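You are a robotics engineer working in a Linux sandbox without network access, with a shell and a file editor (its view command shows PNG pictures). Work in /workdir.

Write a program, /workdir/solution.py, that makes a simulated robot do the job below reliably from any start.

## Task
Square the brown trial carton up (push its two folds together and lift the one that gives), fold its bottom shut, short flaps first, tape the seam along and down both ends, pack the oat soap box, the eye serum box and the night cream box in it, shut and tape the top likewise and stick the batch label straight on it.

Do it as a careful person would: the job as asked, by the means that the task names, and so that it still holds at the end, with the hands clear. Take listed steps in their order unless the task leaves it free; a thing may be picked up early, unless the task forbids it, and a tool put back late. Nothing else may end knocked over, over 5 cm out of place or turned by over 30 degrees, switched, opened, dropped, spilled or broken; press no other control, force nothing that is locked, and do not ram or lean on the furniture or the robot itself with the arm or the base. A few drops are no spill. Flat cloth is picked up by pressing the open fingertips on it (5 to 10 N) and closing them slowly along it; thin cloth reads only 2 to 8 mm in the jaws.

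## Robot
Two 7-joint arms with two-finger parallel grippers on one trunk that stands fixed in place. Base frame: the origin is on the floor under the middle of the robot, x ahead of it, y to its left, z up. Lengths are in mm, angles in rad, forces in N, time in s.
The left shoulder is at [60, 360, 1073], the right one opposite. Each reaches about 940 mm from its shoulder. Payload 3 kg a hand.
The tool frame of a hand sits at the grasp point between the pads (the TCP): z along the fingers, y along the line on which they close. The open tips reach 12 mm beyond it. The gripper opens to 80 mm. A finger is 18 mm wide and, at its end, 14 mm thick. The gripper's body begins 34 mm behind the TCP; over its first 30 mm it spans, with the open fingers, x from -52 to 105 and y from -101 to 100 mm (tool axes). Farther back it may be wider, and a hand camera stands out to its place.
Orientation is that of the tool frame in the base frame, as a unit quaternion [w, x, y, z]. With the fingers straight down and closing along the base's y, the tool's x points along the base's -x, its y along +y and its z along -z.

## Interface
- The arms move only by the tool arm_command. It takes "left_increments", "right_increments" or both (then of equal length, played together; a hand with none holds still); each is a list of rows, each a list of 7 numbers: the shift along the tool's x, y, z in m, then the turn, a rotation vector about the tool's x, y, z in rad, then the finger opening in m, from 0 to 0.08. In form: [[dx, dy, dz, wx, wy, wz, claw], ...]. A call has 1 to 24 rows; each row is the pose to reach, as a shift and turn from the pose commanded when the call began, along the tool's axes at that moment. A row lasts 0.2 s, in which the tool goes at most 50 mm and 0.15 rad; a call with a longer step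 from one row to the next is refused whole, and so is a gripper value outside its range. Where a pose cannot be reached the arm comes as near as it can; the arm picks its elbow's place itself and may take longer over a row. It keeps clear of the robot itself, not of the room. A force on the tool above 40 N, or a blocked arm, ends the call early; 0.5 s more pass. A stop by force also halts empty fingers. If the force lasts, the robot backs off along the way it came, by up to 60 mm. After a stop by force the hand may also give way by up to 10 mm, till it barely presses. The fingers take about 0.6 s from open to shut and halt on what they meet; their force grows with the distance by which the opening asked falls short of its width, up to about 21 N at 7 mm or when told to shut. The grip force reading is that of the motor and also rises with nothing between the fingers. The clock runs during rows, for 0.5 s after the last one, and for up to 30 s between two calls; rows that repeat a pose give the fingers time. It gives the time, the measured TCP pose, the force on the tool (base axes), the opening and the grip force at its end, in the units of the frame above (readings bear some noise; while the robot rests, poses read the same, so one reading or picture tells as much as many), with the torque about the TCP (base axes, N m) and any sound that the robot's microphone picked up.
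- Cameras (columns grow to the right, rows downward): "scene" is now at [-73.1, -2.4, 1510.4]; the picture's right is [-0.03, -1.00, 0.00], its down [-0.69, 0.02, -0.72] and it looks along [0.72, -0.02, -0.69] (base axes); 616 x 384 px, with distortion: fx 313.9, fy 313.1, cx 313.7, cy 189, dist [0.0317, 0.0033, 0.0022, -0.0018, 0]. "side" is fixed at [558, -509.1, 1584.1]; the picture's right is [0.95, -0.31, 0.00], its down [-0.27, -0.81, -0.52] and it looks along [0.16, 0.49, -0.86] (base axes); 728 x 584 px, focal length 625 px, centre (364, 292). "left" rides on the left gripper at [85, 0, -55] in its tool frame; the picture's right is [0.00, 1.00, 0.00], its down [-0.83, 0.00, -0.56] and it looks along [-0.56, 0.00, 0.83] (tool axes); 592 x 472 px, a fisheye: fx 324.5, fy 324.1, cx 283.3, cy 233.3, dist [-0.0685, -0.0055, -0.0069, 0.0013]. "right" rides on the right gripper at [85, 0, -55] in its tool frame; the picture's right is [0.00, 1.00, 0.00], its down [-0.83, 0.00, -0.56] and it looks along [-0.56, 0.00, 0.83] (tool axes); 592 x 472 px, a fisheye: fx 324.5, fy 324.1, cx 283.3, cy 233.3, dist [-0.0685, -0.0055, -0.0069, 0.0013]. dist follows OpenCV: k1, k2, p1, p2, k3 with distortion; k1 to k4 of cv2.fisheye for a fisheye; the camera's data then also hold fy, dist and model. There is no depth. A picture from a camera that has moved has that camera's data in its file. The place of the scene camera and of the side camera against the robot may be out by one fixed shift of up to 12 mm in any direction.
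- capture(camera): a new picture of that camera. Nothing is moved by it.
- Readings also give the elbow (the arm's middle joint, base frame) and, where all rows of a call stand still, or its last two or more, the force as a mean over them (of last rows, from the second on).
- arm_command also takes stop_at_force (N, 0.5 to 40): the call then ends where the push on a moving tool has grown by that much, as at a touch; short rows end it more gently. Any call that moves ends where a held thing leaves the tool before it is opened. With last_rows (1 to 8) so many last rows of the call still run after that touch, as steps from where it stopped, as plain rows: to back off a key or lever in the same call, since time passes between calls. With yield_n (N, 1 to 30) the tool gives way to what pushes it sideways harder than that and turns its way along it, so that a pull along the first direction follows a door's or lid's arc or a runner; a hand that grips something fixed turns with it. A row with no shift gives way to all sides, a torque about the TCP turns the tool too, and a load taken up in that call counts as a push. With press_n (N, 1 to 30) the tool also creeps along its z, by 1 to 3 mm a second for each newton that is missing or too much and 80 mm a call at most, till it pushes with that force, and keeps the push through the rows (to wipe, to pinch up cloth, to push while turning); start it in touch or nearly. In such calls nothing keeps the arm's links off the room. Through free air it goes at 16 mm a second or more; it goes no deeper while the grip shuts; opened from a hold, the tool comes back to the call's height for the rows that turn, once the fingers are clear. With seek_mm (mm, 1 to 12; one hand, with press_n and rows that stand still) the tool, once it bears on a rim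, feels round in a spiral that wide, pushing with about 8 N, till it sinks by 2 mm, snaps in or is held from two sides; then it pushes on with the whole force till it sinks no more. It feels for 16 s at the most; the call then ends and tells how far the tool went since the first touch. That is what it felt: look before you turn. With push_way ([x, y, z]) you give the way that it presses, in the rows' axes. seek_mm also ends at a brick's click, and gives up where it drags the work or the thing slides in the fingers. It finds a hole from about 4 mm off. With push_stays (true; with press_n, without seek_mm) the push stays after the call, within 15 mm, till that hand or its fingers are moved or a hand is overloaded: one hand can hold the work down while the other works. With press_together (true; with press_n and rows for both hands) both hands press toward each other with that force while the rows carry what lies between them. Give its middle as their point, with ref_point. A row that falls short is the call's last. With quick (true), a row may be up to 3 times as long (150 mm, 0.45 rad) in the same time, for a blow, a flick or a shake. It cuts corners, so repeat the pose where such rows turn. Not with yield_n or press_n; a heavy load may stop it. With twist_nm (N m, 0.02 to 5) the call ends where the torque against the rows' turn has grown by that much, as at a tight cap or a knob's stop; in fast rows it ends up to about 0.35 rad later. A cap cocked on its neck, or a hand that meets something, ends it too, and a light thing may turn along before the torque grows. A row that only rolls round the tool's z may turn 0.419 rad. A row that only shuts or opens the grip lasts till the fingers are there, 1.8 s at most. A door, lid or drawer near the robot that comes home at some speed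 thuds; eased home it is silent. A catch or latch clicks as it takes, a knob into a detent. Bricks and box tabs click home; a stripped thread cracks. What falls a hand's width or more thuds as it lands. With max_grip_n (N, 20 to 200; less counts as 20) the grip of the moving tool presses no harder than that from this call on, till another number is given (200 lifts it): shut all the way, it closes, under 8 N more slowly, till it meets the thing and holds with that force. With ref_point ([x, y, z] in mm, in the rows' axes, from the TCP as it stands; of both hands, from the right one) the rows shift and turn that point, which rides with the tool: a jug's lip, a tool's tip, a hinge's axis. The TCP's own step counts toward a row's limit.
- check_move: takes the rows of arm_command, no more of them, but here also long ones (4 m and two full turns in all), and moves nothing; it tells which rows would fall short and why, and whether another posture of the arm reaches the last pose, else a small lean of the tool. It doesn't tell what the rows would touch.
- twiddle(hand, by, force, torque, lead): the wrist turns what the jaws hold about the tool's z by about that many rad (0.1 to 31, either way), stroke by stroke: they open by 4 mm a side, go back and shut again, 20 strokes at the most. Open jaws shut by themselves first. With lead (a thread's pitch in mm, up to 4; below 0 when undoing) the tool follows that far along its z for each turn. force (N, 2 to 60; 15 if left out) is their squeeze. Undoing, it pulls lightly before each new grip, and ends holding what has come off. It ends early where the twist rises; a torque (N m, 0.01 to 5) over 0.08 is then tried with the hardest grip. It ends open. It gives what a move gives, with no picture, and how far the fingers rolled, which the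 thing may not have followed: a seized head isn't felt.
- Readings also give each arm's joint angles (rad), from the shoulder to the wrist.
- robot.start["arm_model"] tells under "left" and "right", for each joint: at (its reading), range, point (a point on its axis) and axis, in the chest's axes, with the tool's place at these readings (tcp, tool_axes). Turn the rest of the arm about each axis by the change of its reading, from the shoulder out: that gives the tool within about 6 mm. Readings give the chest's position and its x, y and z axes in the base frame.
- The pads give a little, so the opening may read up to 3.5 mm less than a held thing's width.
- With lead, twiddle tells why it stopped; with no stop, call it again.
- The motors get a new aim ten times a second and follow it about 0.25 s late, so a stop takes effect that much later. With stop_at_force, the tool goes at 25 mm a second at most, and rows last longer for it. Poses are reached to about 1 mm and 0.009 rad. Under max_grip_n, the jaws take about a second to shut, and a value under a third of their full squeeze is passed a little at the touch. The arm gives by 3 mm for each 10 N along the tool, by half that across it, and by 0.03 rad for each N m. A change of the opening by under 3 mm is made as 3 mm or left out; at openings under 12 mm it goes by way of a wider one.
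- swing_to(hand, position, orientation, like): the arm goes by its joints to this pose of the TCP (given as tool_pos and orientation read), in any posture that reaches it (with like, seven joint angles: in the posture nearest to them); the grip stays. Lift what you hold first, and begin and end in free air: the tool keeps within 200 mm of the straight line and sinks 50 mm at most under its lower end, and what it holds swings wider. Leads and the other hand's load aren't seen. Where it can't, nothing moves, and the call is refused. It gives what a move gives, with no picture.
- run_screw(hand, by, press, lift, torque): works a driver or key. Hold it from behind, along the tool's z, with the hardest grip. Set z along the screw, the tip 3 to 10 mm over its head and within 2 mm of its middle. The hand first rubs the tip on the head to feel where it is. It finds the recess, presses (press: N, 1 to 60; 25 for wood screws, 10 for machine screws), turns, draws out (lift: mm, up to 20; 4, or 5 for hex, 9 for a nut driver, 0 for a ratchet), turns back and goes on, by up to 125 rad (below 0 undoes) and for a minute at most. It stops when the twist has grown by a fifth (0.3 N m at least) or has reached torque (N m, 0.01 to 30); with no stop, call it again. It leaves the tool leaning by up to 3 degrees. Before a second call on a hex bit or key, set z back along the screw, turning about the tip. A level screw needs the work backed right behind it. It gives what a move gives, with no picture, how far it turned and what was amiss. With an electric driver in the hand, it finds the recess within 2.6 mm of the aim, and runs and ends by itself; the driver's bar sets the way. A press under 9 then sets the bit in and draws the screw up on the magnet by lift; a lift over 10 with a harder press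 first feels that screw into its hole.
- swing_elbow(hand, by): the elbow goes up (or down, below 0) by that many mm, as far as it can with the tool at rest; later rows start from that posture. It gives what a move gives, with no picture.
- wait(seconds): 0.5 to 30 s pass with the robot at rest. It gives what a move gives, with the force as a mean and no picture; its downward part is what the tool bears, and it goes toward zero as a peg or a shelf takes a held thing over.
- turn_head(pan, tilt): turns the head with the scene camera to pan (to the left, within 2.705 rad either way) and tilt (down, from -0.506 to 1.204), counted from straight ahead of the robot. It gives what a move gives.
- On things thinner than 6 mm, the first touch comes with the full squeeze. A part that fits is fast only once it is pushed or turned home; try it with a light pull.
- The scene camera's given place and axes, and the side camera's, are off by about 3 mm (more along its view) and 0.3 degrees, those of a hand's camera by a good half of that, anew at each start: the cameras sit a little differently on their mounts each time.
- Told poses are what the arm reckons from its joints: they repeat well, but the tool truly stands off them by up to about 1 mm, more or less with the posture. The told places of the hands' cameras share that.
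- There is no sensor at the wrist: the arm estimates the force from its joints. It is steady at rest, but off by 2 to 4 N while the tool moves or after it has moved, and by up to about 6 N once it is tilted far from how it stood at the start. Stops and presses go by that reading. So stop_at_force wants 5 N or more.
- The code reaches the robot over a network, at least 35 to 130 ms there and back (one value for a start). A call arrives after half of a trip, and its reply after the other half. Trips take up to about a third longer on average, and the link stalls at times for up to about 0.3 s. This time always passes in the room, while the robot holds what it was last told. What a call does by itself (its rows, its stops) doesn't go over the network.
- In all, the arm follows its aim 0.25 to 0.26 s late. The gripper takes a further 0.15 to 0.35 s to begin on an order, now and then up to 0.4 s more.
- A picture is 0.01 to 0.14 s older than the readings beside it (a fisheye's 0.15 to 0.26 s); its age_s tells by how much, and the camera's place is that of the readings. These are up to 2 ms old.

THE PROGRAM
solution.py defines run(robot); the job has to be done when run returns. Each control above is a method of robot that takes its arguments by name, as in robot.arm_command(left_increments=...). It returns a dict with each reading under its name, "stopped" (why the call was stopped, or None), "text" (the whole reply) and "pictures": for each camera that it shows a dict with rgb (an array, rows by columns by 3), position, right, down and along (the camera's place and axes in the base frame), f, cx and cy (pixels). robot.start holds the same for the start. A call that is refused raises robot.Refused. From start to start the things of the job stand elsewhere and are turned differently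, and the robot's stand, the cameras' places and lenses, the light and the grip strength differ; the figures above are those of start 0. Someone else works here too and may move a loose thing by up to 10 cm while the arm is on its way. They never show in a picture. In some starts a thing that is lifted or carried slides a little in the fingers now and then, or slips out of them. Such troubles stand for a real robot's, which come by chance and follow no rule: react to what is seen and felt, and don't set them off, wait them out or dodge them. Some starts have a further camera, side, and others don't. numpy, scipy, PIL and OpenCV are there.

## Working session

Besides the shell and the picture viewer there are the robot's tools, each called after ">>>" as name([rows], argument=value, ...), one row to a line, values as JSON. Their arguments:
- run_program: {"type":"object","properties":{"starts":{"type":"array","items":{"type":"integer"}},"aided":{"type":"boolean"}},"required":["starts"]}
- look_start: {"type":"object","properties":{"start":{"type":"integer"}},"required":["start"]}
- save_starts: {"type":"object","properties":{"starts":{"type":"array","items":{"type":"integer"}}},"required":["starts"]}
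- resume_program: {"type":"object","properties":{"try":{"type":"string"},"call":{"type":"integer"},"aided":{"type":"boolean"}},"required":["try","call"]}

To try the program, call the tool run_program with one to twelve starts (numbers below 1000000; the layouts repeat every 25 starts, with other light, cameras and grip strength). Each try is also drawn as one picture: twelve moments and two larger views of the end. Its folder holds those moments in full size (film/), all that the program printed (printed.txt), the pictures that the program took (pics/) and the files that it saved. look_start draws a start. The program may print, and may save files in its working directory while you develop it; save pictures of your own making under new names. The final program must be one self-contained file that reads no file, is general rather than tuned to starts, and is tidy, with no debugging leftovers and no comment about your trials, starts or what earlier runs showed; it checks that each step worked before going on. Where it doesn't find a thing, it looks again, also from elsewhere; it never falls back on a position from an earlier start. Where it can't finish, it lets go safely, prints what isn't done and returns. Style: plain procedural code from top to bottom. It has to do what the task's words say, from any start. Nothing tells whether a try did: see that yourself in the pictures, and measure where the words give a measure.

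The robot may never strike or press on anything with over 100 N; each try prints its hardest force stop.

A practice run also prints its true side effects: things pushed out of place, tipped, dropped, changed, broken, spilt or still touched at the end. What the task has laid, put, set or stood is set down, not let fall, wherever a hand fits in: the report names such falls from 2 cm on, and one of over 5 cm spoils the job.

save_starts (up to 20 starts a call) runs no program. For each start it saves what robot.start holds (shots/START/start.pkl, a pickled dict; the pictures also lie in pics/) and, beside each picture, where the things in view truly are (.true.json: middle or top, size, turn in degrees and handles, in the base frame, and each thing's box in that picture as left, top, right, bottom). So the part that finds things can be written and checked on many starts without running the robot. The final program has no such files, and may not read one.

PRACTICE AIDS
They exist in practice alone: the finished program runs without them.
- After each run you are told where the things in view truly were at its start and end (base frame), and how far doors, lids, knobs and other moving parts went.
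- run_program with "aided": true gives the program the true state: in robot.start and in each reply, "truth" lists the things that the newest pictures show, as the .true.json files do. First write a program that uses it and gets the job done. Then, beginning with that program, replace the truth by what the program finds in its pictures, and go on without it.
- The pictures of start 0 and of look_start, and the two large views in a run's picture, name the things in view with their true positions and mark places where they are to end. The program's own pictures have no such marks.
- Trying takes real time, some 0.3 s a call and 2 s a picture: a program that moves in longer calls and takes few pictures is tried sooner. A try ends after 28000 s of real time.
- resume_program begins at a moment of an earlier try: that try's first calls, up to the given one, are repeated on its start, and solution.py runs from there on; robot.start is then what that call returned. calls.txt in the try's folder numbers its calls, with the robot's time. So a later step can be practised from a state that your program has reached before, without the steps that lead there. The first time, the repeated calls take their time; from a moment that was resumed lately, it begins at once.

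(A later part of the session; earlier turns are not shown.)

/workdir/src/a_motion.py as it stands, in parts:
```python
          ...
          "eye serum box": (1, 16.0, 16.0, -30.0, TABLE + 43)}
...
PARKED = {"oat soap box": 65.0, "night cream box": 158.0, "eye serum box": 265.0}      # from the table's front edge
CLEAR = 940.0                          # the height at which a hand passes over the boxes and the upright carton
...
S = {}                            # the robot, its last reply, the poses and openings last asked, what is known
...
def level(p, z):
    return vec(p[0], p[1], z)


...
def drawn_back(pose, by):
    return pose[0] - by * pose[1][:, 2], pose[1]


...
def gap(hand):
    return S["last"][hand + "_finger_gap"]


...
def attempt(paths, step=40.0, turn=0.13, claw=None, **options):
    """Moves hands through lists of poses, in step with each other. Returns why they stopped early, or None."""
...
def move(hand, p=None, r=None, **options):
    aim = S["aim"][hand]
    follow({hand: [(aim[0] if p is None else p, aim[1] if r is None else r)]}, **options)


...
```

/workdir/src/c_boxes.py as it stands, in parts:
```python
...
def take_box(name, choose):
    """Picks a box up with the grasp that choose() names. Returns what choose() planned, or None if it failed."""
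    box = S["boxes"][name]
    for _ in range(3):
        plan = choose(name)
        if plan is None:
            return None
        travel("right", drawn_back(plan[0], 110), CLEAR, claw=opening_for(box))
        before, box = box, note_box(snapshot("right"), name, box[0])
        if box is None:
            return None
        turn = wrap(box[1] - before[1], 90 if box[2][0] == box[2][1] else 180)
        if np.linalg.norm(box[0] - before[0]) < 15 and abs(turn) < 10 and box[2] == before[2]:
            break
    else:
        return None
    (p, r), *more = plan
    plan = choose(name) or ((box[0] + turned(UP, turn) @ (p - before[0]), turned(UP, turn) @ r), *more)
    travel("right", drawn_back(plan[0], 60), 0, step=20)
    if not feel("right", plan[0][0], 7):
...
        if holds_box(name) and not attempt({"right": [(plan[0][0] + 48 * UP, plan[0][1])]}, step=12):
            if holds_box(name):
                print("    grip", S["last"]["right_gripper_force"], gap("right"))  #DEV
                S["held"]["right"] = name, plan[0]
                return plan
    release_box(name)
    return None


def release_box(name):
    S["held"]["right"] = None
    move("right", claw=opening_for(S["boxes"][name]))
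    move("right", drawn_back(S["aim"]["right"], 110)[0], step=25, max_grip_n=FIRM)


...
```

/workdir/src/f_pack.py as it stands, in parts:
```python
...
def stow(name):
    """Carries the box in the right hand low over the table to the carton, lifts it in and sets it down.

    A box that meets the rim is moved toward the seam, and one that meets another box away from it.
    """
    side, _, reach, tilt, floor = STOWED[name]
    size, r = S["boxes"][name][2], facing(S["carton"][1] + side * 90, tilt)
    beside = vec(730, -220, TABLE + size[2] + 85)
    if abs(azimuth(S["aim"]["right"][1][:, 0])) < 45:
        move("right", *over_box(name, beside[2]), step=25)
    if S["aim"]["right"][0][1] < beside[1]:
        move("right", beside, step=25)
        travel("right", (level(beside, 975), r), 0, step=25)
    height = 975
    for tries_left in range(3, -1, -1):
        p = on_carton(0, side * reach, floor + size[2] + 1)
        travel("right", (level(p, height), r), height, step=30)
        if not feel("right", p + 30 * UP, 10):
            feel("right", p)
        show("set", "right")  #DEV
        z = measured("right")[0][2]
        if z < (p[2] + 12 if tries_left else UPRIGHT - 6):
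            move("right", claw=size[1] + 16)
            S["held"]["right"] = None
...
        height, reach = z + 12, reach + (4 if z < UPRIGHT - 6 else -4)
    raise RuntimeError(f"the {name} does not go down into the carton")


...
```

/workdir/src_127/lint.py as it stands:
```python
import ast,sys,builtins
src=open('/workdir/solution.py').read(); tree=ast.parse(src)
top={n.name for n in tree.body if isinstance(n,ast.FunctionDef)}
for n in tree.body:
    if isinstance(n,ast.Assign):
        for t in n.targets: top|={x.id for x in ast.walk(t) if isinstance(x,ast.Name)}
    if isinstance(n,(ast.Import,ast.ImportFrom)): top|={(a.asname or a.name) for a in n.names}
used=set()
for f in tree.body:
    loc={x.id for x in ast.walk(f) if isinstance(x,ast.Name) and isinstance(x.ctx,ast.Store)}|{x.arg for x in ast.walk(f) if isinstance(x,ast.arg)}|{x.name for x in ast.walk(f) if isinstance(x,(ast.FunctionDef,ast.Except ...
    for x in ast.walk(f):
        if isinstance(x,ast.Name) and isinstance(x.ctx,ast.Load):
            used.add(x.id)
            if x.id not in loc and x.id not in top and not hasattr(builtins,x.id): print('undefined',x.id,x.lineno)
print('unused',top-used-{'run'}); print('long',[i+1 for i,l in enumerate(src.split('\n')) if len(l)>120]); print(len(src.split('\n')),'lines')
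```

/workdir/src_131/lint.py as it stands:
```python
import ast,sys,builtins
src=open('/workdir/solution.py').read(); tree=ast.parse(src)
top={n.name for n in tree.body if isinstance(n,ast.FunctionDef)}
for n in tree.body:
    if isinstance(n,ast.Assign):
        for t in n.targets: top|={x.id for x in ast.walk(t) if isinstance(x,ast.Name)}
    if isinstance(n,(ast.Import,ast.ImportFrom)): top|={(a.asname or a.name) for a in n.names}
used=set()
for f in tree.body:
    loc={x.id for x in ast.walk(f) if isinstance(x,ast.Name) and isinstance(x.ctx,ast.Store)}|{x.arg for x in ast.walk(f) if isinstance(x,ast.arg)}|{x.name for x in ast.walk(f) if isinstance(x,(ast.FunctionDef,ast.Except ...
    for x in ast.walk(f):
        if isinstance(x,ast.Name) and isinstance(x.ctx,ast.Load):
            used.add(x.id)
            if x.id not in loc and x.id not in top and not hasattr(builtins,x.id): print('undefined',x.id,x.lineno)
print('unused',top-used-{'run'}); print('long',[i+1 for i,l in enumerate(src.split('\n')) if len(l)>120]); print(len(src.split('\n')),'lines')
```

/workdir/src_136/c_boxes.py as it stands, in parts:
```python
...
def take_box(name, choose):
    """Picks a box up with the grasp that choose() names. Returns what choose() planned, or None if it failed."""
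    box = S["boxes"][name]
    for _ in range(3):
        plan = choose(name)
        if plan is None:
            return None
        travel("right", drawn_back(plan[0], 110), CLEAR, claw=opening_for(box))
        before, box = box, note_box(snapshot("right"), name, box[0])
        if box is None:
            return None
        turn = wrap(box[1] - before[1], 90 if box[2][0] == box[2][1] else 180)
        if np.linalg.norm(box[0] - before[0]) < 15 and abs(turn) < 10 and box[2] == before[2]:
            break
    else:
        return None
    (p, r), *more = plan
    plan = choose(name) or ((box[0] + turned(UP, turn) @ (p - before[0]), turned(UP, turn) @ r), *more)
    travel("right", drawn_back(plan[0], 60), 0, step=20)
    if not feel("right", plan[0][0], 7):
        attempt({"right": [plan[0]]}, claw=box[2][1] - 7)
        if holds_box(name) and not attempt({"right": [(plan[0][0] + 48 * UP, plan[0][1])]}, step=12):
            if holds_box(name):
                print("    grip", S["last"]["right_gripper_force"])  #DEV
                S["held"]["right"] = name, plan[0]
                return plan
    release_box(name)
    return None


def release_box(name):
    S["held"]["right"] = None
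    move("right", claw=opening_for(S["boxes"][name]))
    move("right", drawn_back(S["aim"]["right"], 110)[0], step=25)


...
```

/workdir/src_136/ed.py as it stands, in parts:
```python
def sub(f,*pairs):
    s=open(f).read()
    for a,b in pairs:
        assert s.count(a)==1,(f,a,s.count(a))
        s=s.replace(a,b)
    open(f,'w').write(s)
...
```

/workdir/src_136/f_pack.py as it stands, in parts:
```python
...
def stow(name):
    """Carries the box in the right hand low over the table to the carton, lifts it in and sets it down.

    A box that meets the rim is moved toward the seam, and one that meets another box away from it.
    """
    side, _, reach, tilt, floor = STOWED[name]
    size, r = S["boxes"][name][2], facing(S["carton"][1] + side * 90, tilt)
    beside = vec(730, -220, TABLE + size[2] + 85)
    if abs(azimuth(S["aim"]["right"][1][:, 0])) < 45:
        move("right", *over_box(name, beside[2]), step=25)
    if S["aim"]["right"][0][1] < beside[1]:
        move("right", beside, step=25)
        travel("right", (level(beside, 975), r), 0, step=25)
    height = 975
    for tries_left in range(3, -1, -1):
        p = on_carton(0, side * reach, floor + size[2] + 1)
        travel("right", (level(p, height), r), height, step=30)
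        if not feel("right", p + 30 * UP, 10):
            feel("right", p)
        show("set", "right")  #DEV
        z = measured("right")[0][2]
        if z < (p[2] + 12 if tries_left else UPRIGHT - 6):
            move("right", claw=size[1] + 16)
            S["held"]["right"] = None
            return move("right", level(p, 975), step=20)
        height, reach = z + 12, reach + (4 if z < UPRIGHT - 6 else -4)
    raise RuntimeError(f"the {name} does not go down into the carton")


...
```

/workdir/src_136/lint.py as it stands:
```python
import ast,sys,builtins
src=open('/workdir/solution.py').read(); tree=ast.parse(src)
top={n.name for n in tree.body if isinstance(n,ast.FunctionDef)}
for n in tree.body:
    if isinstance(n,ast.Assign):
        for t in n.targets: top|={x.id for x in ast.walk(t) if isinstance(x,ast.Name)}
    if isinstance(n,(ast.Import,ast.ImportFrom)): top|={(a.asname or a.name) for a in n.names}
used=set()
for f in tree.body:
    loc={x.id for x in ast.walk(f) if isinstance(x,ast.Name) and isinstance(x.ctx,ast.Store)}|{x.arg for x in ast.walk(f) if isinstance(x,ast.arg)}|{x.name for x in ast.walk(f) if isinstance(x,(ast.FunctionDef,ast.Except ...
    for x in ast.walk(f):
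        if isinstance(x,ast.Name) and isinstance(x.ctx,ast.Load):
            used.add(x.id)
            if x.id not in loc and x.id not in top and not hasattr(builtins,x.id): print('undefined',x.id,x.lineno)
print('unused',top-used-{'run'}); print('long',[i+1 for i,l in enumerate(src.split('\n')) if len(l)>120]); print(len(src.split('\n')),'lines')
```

>>> resume_program(try="131_start727", call=45)

```text
start 727: the program ran to its end; ended at 145 s after 45 calls; force stops 0; side effects: tc cream broken; picture: runs/141_start727/film.png
truly, at the start (base frame, mm): brown trial carton middle [735.0, 105.0, 732.0], turned -90.0 degrees; oat soap box middle [617.0, -418.0, 745.0], turned -3.0 degrees; brown trial carton inside top [690.0, 105.0, 808.0], turned -90.0 degrees; eye serum box middle [833.0, -316.0, 747.0], turned 118.0 degrees; night cream box middle [730.0, -294.0, 750.0], turned 59.0 degrees; batch label middle [675.0, 315.0, 805.0], turned -90.0 degrees; label feeder middle [701.0, 315.0, 767.0], turned -90.0 degrees; brown trial carton left bottom flap middle [650.0, 140.0, 738.0], turned to 0.0 degrees (shut 90.0, open 0.0); brown trial carton front bottom flap middle [646.0, 105.0, 732.0], turned to 0.0 degrees (shut 90.0, open 0.0); brown trial carton left wall middle [735.0, 140.0, 738.0], turned to 2.0 degrees (shut 90.0, open 0.0); brown trial carton left top flap middle [820.0, 140.0, 738.0], turned to 0.0 degrees (shut 90.0, open 0.0); brown trial carton front top flap middle [824.0, 105.0, 732.0], turned to 0.0 degrees (shut 90.0, open 0.0); brown trial carton back bottom flap middle [646.0, -45.0, 741.0], turned to 0.0 degrees (shut 90.0, open 0.0); blue tape gun middle [764.0, 469.0, 759.0], turned 10.0 degrees; brown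 trial carton back wall middle [735.0, -45.0, 741.0], turned to 178.0 degrees (shut 90.0, open 0.0); brown trial carton back top flap middle [824.0, -45.0, 741.0], turned to 0.0 degrees (shut 90.0, open 0.0)
truly, at the end (base frame, mm): brown trial carton middle [735.0, 105.0, 732.0], turned -90.0 degrees; oat soap box middle [606.0, -504.0, 745.0], turned -14.0 degrees; brown trial carton inside top [690.0, 105.0, 808.0], turned -90.0 degrees; eye serum box middle [804.0, -503.0, 747.0], turned -11.0 degrees; night cream box middle [731.0, -294.0, 750.0], turned 58.0 degrees; batch label middle [675.0, 315.0, 805.0], turned -90.0 degrees; brown trial carton right wall middle [735.0, -80.0, 734.0], turned to 2.0 degrees (shut 90.0, open 0.0); brown trial carton right bottom flap middle [650.0, -80.0, 734.0], turned to -0.0 degrees (shut 90.0, open 0.0); brown trial carton right top flap middle [820.0, -80.0, 734.0], turned to -0.0 degrees (shut 90.0, open 0.0); brown trial carton back wall middle [735.0, -45.0, 741.0], turned to 178.0 degrees (shut 90.0, open 0.0); brown trial carton back bottom flap middle [646.0, -45.0, 741.0], turned to 0.0 degrees (shut 90.0, open 0.0); brown trial carton back top flap middle [824.0, -45.0, 741.0], turned to 0.0 degrees (shut 90.0, open 0.0); label feeder middle [701.0, 315.0, 767.0], turned -90.0 degrees; brown trial carton front bottom flap middle [646.0, 105.0, 732.0], turned to 0.0 degrees (shut 90.0, open 0.0); brown trial carton front top flap middle [824.0, 105.0, 732.0], turned to 0.0 degrees (shut 90.0, open 0.0); blue tape gun middle [764.0, 469.0, 759.0], turned 10.0 degrees
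truly, parts that move: brown trial carton left bottom flap turns from 90 (shut) to 0 (open) degrees: 0 at the start, 0 to 0 on the way, 0 at the end; brown trial carton front bottom flap turns from 90 (shut) to 0 (open) degrees: 0 at the start, 0 to 0 on the way, 0 at the end; brown trial carton left wall turns from 90 (shut) to 0 (open) degrees: 2 at the start, 2 to 2 on the way, 2 at the end; brown trial carton left top flap turns from 90 (shut) to 0 (open) degrees: 0 at the start, 0 to 0 on the way, 0 at the end; brown trial carton front top flap turns from 90 (shut) to 0 (open) degrees: 0 at the start, 0 to 0 on the way, 0 at the end; brown trial carton back bottom flap turns from 90 (shut) to 0 (open) degrees: 0 at the start, 0 to 0 on the way, 0 at the end; brown trial carton back wall turns from 90 (shut) to 0 (open) degrees: 178 at the start, 178 to 178 on the way, 178 at the end; brown trial carton back top flap turns from 90 (shut) to 0 (open) degrees: 0 at the start, 0 to 0 on the way, 0 at the end
shut 45 {'max_grip_n': 200} (45.4, 0.0, 1.2) 45.4 0.0 [] [ 1.  -1.   0.5]
END @45 t=144.7 real=59
```

```bash
cd /workdir/runs; cat 141_start727/log.txt | cut -c1-200
```

```text
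shut 0 {'max_grip_n': 20} (50.2, 18.7, 2.2) 50.2 18.2 [] [-0.4  0.   1.8]
shut 0 {'max_grip_n': 20} (50.2, 17.9, 2.2) 50.2 17.4 [] [-0.9 -0.1  2.5]
shut 0 {'max_grip_n': 20} (50.2, 17.9, 2.1) 50.2 18.0 [] [ 0.  -0.3  3.2]
shut 45 {'max_grip_n': 20} (50.2, 18.1, 2.1) 50.2 18.5 [] [0.1 0.4 1.2]
shut 45 {'max_grip_n': 20} (50.2, 17.7, 2.1) 50.2 18.4 [] [ 0.5 -0.1  0.9]
shut 45 {'max_grip_n': 20} (50.2, 17.7, 2.2) 50.2 17.4 [] [0.4 0.  0.8]
shut 0 {'max_grip_n': 22} (50.0, 21.9, 2.1) 49.6 20.3 [] [-0.6 -0.4  4.2]
shut 0 {'max_grip_n': 25} (49.4, 21.0, 1.7) 49.4 20.7 [] [1.  0.  0.7]
shut 0 {'max_grip_n': 28} (48.0, 22.2, 2.7) 48.0 22.6 [] [0.6 0.1 1.7]
   ** 28 heard: crack
shut 0 {'max_grip_n': 32} (46.2, 25.3, 2.0) 46.2 25.5 ['crack'] [ 0.8 -0.2  3.9]
shut 0 {'max_grip_n': 36} (39.8, 34.9, 1.6) 39.8 34.9 [] [-1.   0.1  4. ]
shut 0 {'max_grip_n': 40} (39.2, 36.2, 1.8) 39.2 35.8 [] [-0.2 -0.4  3. ]
shut 0 {'max_grip_n': 200} (38.4, 37.3, 1.6) 38.4 37.3 [] [ 0.6 -1.   0.5]
shut 45 {'max_grip_n': 200} (45.4, 0.0, 1.1) 45.4 0.0 [] [ 0.9 -1.1  0.4]
shut 45 {'max_grip_n': 200} (45.4, 0.0, 1.2) 45.4 0.0 [] [ 1.  -1.   0.5]
END @45 t=144.7 real=59
```

```bash
cd /workdir/src; PYTHONPATH=. python3 - <<'E'
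from ed import *
sub('c_boxes.py',
('attempt({"right": [plan[0]]}, claw=box[2][1] - 7)','attempt({"right": [plan[0]]}, claw=box[2][1] - 7, max_grip_n=GENTLE)'),
('drawn_back(S["aim"]["right"], 110)[0], step=25)','drawn_back(S["aim"]["right"], 110)[0], step=25, max_grip_n=FIRM)'),
('print("    grip", S["last"]["right_gripper_force"])','print("    grip", S["last"]["right_gripper_force"], gap("right"))'))
sub('f_pack.py',('return move("right", level(p, 975), step=20)','return move("right", level(p, 975), step=20, max_grip_n=FIRM)'))
sub('a_motion.py',('PARKED = {','GENTLE, FIRM = 20, 200                 # limits of the grip in N: a harder one than the first dents the boxes\nPARKED = {'))
E
cat e_tape.py | sed -n 1,400p
```

```text
# ---------------------------------------------------------------- the tape gun

def find_left(what, locate, near):
    """Looks for the gun or the label with the left hand: where it is expected, where the head sees it, elsewhere."""
    for near in [near, "head", *[vec(x, S["edge"] + y, TABLE) for y in (1020, 880) for x in (720, 620)]]:
        if isinstance(near, str):
            rest("left")
            near = (locate(snapshot("scene")) or [None])[0]
        found = None if near is None else locate(look_down("left", near, 980))
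        if found:
            return found
    raise RuntimeError(f"the {what} was not found")


def find_label():
    S["label"] = find_left("batch label", locate_label, S.get("label", [None])[0])
    p, yaw = S["label"]
    S["feeder"] = level(p + 14 * heading(yaw), TABLE), yaw, (144, 118, FEEDER_TOP - TABLE)
    return p, yaw


def find_gun():
    """Finds the tape gun, and lays it back on its plate where it has fallen on its back or on edge."""
    for _ in range(12):
        expected, free = S.get("gun", [None])[0], (S["feeder"][0] + vec(-55, 182, 0), 24.0)
        p, yaw, rolled = find_left("tape gun", locate_gun, expected)
        S["gun"] = p, yaw
        if not rolled:
            return p, yaw
        if expected is None or np.linalg.norm(p - expected) > 25:
            continue      # it is looked at from right above before the hand goes down
        if rolled != 180:
            tip_gun_over(np.sign(rolled))
        elif gun_lies_at(free):
            turn_gun_over()
        else:
            drag_gun(free, vec(22, -11, 62), 56)
    raise RuntimeError("the tape gun could not be laid back on its plate")


def gun_lies_at(place):
    return np.linalg.norm(S["gun"][0] - place[0]) < 20 and abs(wrap(S["gun"][1] - place[1])) < 8


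def on_handle(gun, z, tilt=COCKED):
    return level(gun[0], z), facing(gun[1] + 180, tilt)


def holds_gun():
    return 17 < gap("left") < 27


def pull_gun():
    """Presses the fingertips on the gun's roll and draws it away from the feeder, and nearer if it lies far out."""
    p, yaw = S["gun"]
    hub = level(p + 80 * heading(yaw), TABLE + 60)
    by = vec(np.clip(770 - hub[0], -40, 0), 40 * np.sign(hub[1] - S["feeder"][0][1]), 0)
    top, r = by_tip(hub, facing(azimuth(hub - shoulder("left")), -30))
    travel("left", (top + 60 * UP, r), 930, claw=0)
    if feel("left", top - 14 * UP):
        low = S["aim"]["left"][0] - 3 * UP
        attempt({"left": [(low, r), (low + by, r)]}, step=6)
        show("pulled", "left")  #DEV
        S["gun"] = p + by, yaw
    shift("left", 70 * UP, step=20)


def drag_gun(goal, offset=48 * UP, width=22.0):
    """Nips the top of the gun, with the hand above the feeder, and draws it over the table.

    By default it nips the handle; offset and width give another part, from the handle's grasp point on the table.
    Where the fingers do not get round that part, the gun is only pulled clear.
    """
    def nip(gun, up):
        return gun[0] + turned(UP, gun[1]) @ offset + up * UP, facing(gun[1] + 180)
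    if not in_reach("left", nip(S["gun"], 0)):
        return pull_gun()
    travel("left", drawn_in("left", nip(S["gun"], 82)), 930, claw=width + 22)
    feel("left", nip(S["gun"], 0)[0])
    held_up = S["aim"]["left"][0][2] - nip(goal, 0)[0][2]
    attempt({"left": [S["aim"]["left"]]}, claw=0)
    show("nip", "left")  #DEV
    nipped = -7 < gap("left") - width < 16
    if nipped and not attempt({"left": [nip(goal, held_up)]}, step=6, turn=0.04):
        S["gun"] = goal
    move("left", claw=width + 22)
    shift("left", 50 * UP, step=20)
    if not nipped:
        pull_gun()


def tip_gun_over(side):
    """Takes a gun on edge by its roll, draws it to where it has room and leans it till it comes down on its plate."""
    def nip(gun, lean=0):
        foot, tipping = gun[0] + 26 * heading(gun[1] + 90 * side), turned(heading(gun[1]), -side * lean)
        return foot + tipping @ (gun[0] + 94 * UP - foot), tipping @ facing(gun[1] + 180, 30)
    goal, (p, r), feeder = S["gun"], nip(S["gun"]), S["feeder"][0]
    if p[1] > feeder[1]:
        goal = vec(S["front"] + 190, feeder[1] + 195 - 65 * side, TABLE), 20.0 - 10 * side
    travel("left", (p + 82 * UP, r), 930, claw=78)
    if not feel("left", p):
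        attempt({"left": [(p, r)]}, claw=0)
        show("roll", "left")  #DEV
        if 44 < gap("left") < 64:
            attempt({"left": [nip(goal, lean) for lean in (0, 12, 24, 36)]}, step=6, turn=0.04)
            show("leant", "left")  #DEV
            S["gun"] = goal[0] + 55 * heading(goal[1] + 90 * side) - 80 * heading(goal[1]), goal[1]
    move("left", claw=78)
    move("left", drawn_back(S["aim"]["left"], 70)[0], step=15)


def turn_gun_over():
    """Lifts the overturned gun by the end of its handle till it hangs, turns it about and lays it down again.

    The fingers then point ahead, so that the nose trails as it comes down.
    """
    p, yaw = S["gun"]
    end = p - 71 * heading(yaw)

    def at(ahead, up, way, tilt=0.0):
        return end + ahead * heading(yaw) + up * UP, facing(yaw + way, tilt)
    travel("left", at(0, 90, 180), 930, claw=44)
    feel("left", at(0, 22, 180)[0])
    attempt({"left": [S["aim"]["left"]]}, claw=19)
    lifting = [(0, 180, 180), (70, 245, 180), (150, 272, 180), (160, 330, 180), (160, 330, 90), (160, 330, 0)]
    lowering = [(290 - 285 * cos(rise), 32 + 272 * sin(rise), 0, -38 * sin(rise) ** 2) for rise in range(80, -1, -10)]
    for stop in lifting + lowering:
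        if gap("left") > 20:
            attempt({"left": [at(*stop)]}, step=10, turn=0.08)
            show("flip", "left"); gun_in_hand()  #DEV
    move("left", claw=44)
    shift("left", 80 * UP, step=20)


def gun_room(gun):
    """The room that the gun, and the hand deep on its handle, have to the feeder and the carton."""
    p, r = on_handle(gun, TABLE + TIP, 0)
    points = np.vstack([hand_points(on_handle(gun, p[2]), 40), p + lattice(-203, -30, -45, 80, -30, 10) @ r.T])
    return room(points, [S["feeder"], (*S["carton"], (LENGTH, WIDTH, 230))])


def free_place(gun):
    """The nearest place of the gun in which the hand gets down round its handle."""
    for _, x, y in sorted((np.hypot(x, y), x, y) for x in range(-150, 151, 10) for y in range(-150, 151, 10)):
        place = gun[0] + vec(x, y, 0), gun[1]
        further = place[0] + 15 * unit(place[0] - shoulder("left")), gun[1]
        if place[0][0] > S["front"] + 60 and in_reach("left", on_handle(further, TABLE + TIP)) and gun_room(place) > 14:
            return place
    raise RuntimeError("there is no room for the hand round the tape gun's handle")


def gun_ready():
    """The way from above the table to where the gun waits, upright and clear of the carton."""
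    return [(vec(690, 460, 1050), facing(190)), (vec(690, 340, 1110), axes(-Y, UP + 0.5 * X))]


def lift_gun(gun):
    """Shuts the hand on the handle and lifts the gun a little. Tells whether it holds."""
    for claw in (28, 19, 0):
        attempt({"left": [S["aim"]["left"]]}, claw=claw)
    return holds_gun() and not attempt({"left": [on_handle(gun, TABLE + 40)]}, step=6) and holds_gun()


def take_gun():
    """Takes the gun deep in the left hand, with the palm on its handle."""
    find_label()
    for _ in range(6):
        gun = find_gun()
        S.setdefault("gun home", gun)
        grasp = on_handle(gun, TABLE + TIP + 1.7)
        if gun_room(gun) < 6 or not in_reach("left", grasp):
            drag_gun(free_place(gun))
            continue
        travel("left", on_handle(gun, TABLE + 90), 930, claw=40)
        if not feel("left", grasp[0] + 6 * UP):
            attempt({"left": [grasp]}, step=1.2)
            show("deep", "left")  #DEV
            if lift_gun(gun):
                S["held"]["left"], S["cocked"] = "gun", COCKED
                gun_in_hand()  #DEV
                follow({"left": [on_handle(gun, 900)]}, step=12)
                if DROP: return  #DEV
                return follow({"left": route("left", gun_ready()[0], 1000) + gun_ready()[1:]}, step=30, turn=0.1)
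        move("left", claw=40)
        move("left", *on_handle(gun, TABLE + 100), step=20)
    raise RuntimeError("the tape gun could not be picked up")


def lay_gun_down(height=1200):
    """Takes the gun off the carton at a height and lays it near where it was at first, but with room for the hand."""
    gun = S["gun"] = free_place(S["gun home"])
    high = [drawn_in("left", (level(p, height), r)) for p, r in (S["aim"]["left"], gun_ready()[1])]
    follow({"left": [*high, *gun_ready()[::-1], on_handle(gun, 900), on_handle(gun, TABLE + 100)]}, step=30, turn=0.1)
    follow({"left": [on_handle(gun, TABLE + 35)]}, step=12)
    attempt({"left": [on_handle(gun, TABLE + TIP + 2.6)]}, step=2)
    move("left", claw=40)
    S["held"]["left"] = None
    shift("left", 90 * UP, step=20)


def return_gun():
    """Draws the gun back to where it lay at first, after carrying it over the feeder if it has fallen beyond that."""
    home = S["gun home"]
    for _ in range(4):
        p, _ = find_gun()
        if gun_lies_at(home):
            return
        if p[1] < S["feeder"][0][1]:
            take_gun()
            lay_gun_down(1110)
        else:
            drag_gun((home[0] + 6 * heading(home[1] + 90), home[1]))
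    raise RuntimeError("the tape gun is not back in its place")


# ---------------------------------------------------------------- taping

def on_carton(along, across, z):
    """A point given along and across the seam, from the carton's middle."""
    middle, yaw = S["carton"]
    return level(middle + along * heading(yaw) + across * heading(yaw + 90), z)


def rolling(along, z, lean, twist=0.0, askew=0.0):
    """The pose that has the axle of the gun's roller over the seam and the gun leaning ahead by an angle.

    The hand leans by twist more than the gun, which so is pried round in the jaws and pressed against a wall.
    With the gun a little askew to the seam, the wrist can twist further.
    """
    ahead = heading(S["carton"][1] + askew)
    r = axes(np.cross(ahead, UP), ahead * sin(lean) + UP * cos(lean))
    return on_carton(along, 0, z) - r @ ROLLER, r @ turned(UP, -SAG * sin(lean) - twist) @ turned(Y, -S["cocked"])


def astride(z):
    """The pose that has the open right fingertips on both long flaps, at the near end of the seam."""
    return by_tip(on_carton(-78, 0, z), facing(S["carton"][1] + 180, 8))


def at_the_side(z):
    """The pose that has the right fingertips near the hinge of the right flap, with the hand clear of the gun."""
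    return by_tip(on_carton(0, -57, z), facing(S["carton"][1] - 100, 45))


def roll(*stops, step=5):
    """Takes the roller through stops, each as for rolling(), as near as the arm reaches."""
    why = attempt({"left": [rolling(*stop) for stop in stops]}, step=step, turn=0.1)
    roller()  #DEV
    need(why in (None, "out of reach"), f"the tape gun was stopped ({why})")
    need(15 < gap("left") < 36, "the tape gun left the hand")


def roller_held_up():
    """By how much the roller is kept from the height asked, which tells how hard it presses."""
    is_at, asked = [p + r @ ROLLER for p, r in (measured("left"), S["aim"]["left"])]
    return is_at[2] - asked[2]


def leverage():
    """The moment in N m with which the gun tries to turn in the jaws."""
    return vec(*S["last"]["left_moment"]) @ measured("left")[1][:, 2]


def pry(along, z, lean, askew, moment, most):
    """Twists the hand till the roller presses on a wall with that moment. Returns the twist.

    It ends early where the carton gives way instead of the jaws, or where the jaws or the wrist near their end.
    It presses harder while the tape has not been heard to take.
    """
    idle, share = leverage(), 0.0
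    for twist in np.sign(moment) * np.arange(2, most + 1, 2):
        before, shut = share, gap("left")
        roll((along, z, lean, twist, askew))
        share = (leverage() - idle) / moment
        gives_way = before > max(share, 0.6) and gap("left") < shut + 0.35
        enough = (share > 1 or gives_way) if "rip" in S["sounds"] else share > 1.6
        if enough or gap("left") > 28.5 or S["last"]["left_joint angles"][6] > 2.02:
            break
    return twist


def roll_to_far_end(top, most):
    """Rolls on over the edge and down the far wall, and raises the handle there till the blade cuts.

    The hand twists by most at the most to press the roller on that wall.
    """
    wall, askew = END + 17, 10
    roll((END - 6, top + 3, 41), step=7)
    roll((END + 34, top + 6, 49), (END + 36, top - 14, 55, 0, askew))
    twist = pry(wall, top - 14, 55, askew, 0.75, most)
    roll((wall, top - LEG, 55, twist, askew), step=4)
    peek()  #DEV
    S["sounds"] = []
    for lean in range(46, 21, -4):
        roll((wall, top - LEG, lean, twist, askew))
        if "snap" in S["sounds"]:
            break
    roll((wall + 14, top - LEG, lean, 0, askew), (END + 36, top - LEG + 10, 35), (END + 36, top + 60, 35), step=12)
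    need("snap" in S["sounds"], "the tape was not cut")
    gun_in_hand()  #DEV


def touch_seam(top):
    """Presses the roller on the seam. Returns the height of the carton's top as the gun in the hand feels it.

    Where the tape does not take, the gun has swung aside in the jaws, and the hand tries other leans.
    """
    for S["cocked"] in COCKED + vec(1.5, 5, -2, -5.5):
        roll((25, top + 22, 45), step=10)
        gun_in_hand()  #DEV
        S["sounds"] = []
        for z in np.arange(top + 12, top - 9, -4):
            roll((25, z, 45), step=4)
            if roller_held_up() > 2.5:
                break
        felt = z + roller_held_up() - 12
        roll((29, felt + 6, 45), step=4)
        if "rip" in S["sounds"]:
            return felt
        roll((25, top + 22, 45), step=10)
    raise RuntimeError("the tape does not take")


def press_flaps(top):
    stopped = attempt({"right": [astride(top + 60), astride(top - 10)]}, step=8)
    return not stopped and measured("right")[0][2] < top + TIP + 6


def tack_flaps(top):
    """Holds the long flaps down and tapes the far half of the seam, so that they stay shut by themselves.

    Returns the height of the carton's top as the gun feels it.
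    """
    travel("right", astride(top + 90), top + 150, claw=70)
    need(any(press_flaps(top) for _ in range(3)), "the long flaps do not go down")
    show("hold", "right"); peek()  #DEV
    p, r = rolling(25, top + 50, 45)
    follow({"left": [(p + 120 * heading(S["carton"][1] + 83) + 60 * UP, r), (p, r)]}, turn=0.1)
    felt = touch_seam(top)
    roll_to_far_end(felt, 2)
    S["flaps"] = SHUT
    follow({"right": [astride(top + 50)]}, step=15)
    peek("tacked")  #DEV
    return felt


def tape_seam(top, felt):
    """Runs one strip up the near wall, along the seam and down the far wall."""
    travel("right", at_the_side(top + 50), top + 70, claw=0)
    follow({"right": [at_the_side(top - 5)]}, step=8)
    show("side", "right"); peek()  #DEV
    S["sounds"] = []
    roll((0, felt + 60, 10), (-END - 28, felt + 50, 10), step=40)
    roll((-END - 24, felt - LEG, 15), step=15)
    twist = pry(-END - 13, felt - LEG, 15, 0, -0.8, 12)
    roll((-END - 13, felt - 3, 15, twist), step=4)
    roll((-END - 12, felt - 3, 15), (-END - 12, felt + 15, 18), (-END + 6, felt + 17, 41))
    roll((-END + 10, felt + 8, 41), (0, felt + 6, 41))
    peek()  #DEV
    roll_to_far_end(felt, 16)
    follow({"right": [at_the_side(top + 50)]}, step=15)


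def taped(hinge):
    """Looks at the seam and at both ends. Tells whether tape lies all along them."""
    find_carton(hinge, SHUT)
    yaw = S["carton"][1]
    good = tape_shows(snapshot("right"), on_carton(0, 0, hinge + 1.5), heading(yaw + 90), heading(yaw), END - 10)
    for hand, side in (("right", -1), ("left", 1)):
        picture = look_from(hand, on_carton(side * 225, side * 100, hinge + 100), yaw + 128 - 90 * side, 14)
        good &= tape_shows(picture, on_carton(side * END, 0, hinge - 24), heading(yaw + 90), UP, 16)
        rest(hand)
    return good


def tape_shut(hinge):
    if S["flaps"] == SHUT:
        find_gun()
        rest("left")
        if taped(hinge):
            return
    top = hinge + 1.5
    place_for_work(hinge, S["flaps"])
    take_gun()
    find_carton(hinge, S["flaps"])
    need(stands_at(work_place(), SLANT), "the carton has left its place")
    tape_seam(top, tack_flaps(top))
    lay_gun_down(max(top + 240, 1110))
    rest(*HANDS)
    need(taped(hinge), "tape is missing on the seam or on an end")
```

```bash
cd /workdir/src; ./mk.py final && python3 lint.py; wc -l ../solution.py; md5sum ../solution.py; rm -rf ../src_142; cp -r ../src ../src_142
```

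```text
unused set()
long []
1959 lines
1958 ../solution.py
47e9e5920f1e1a6fe5c164380e510196  ../solution.py
```

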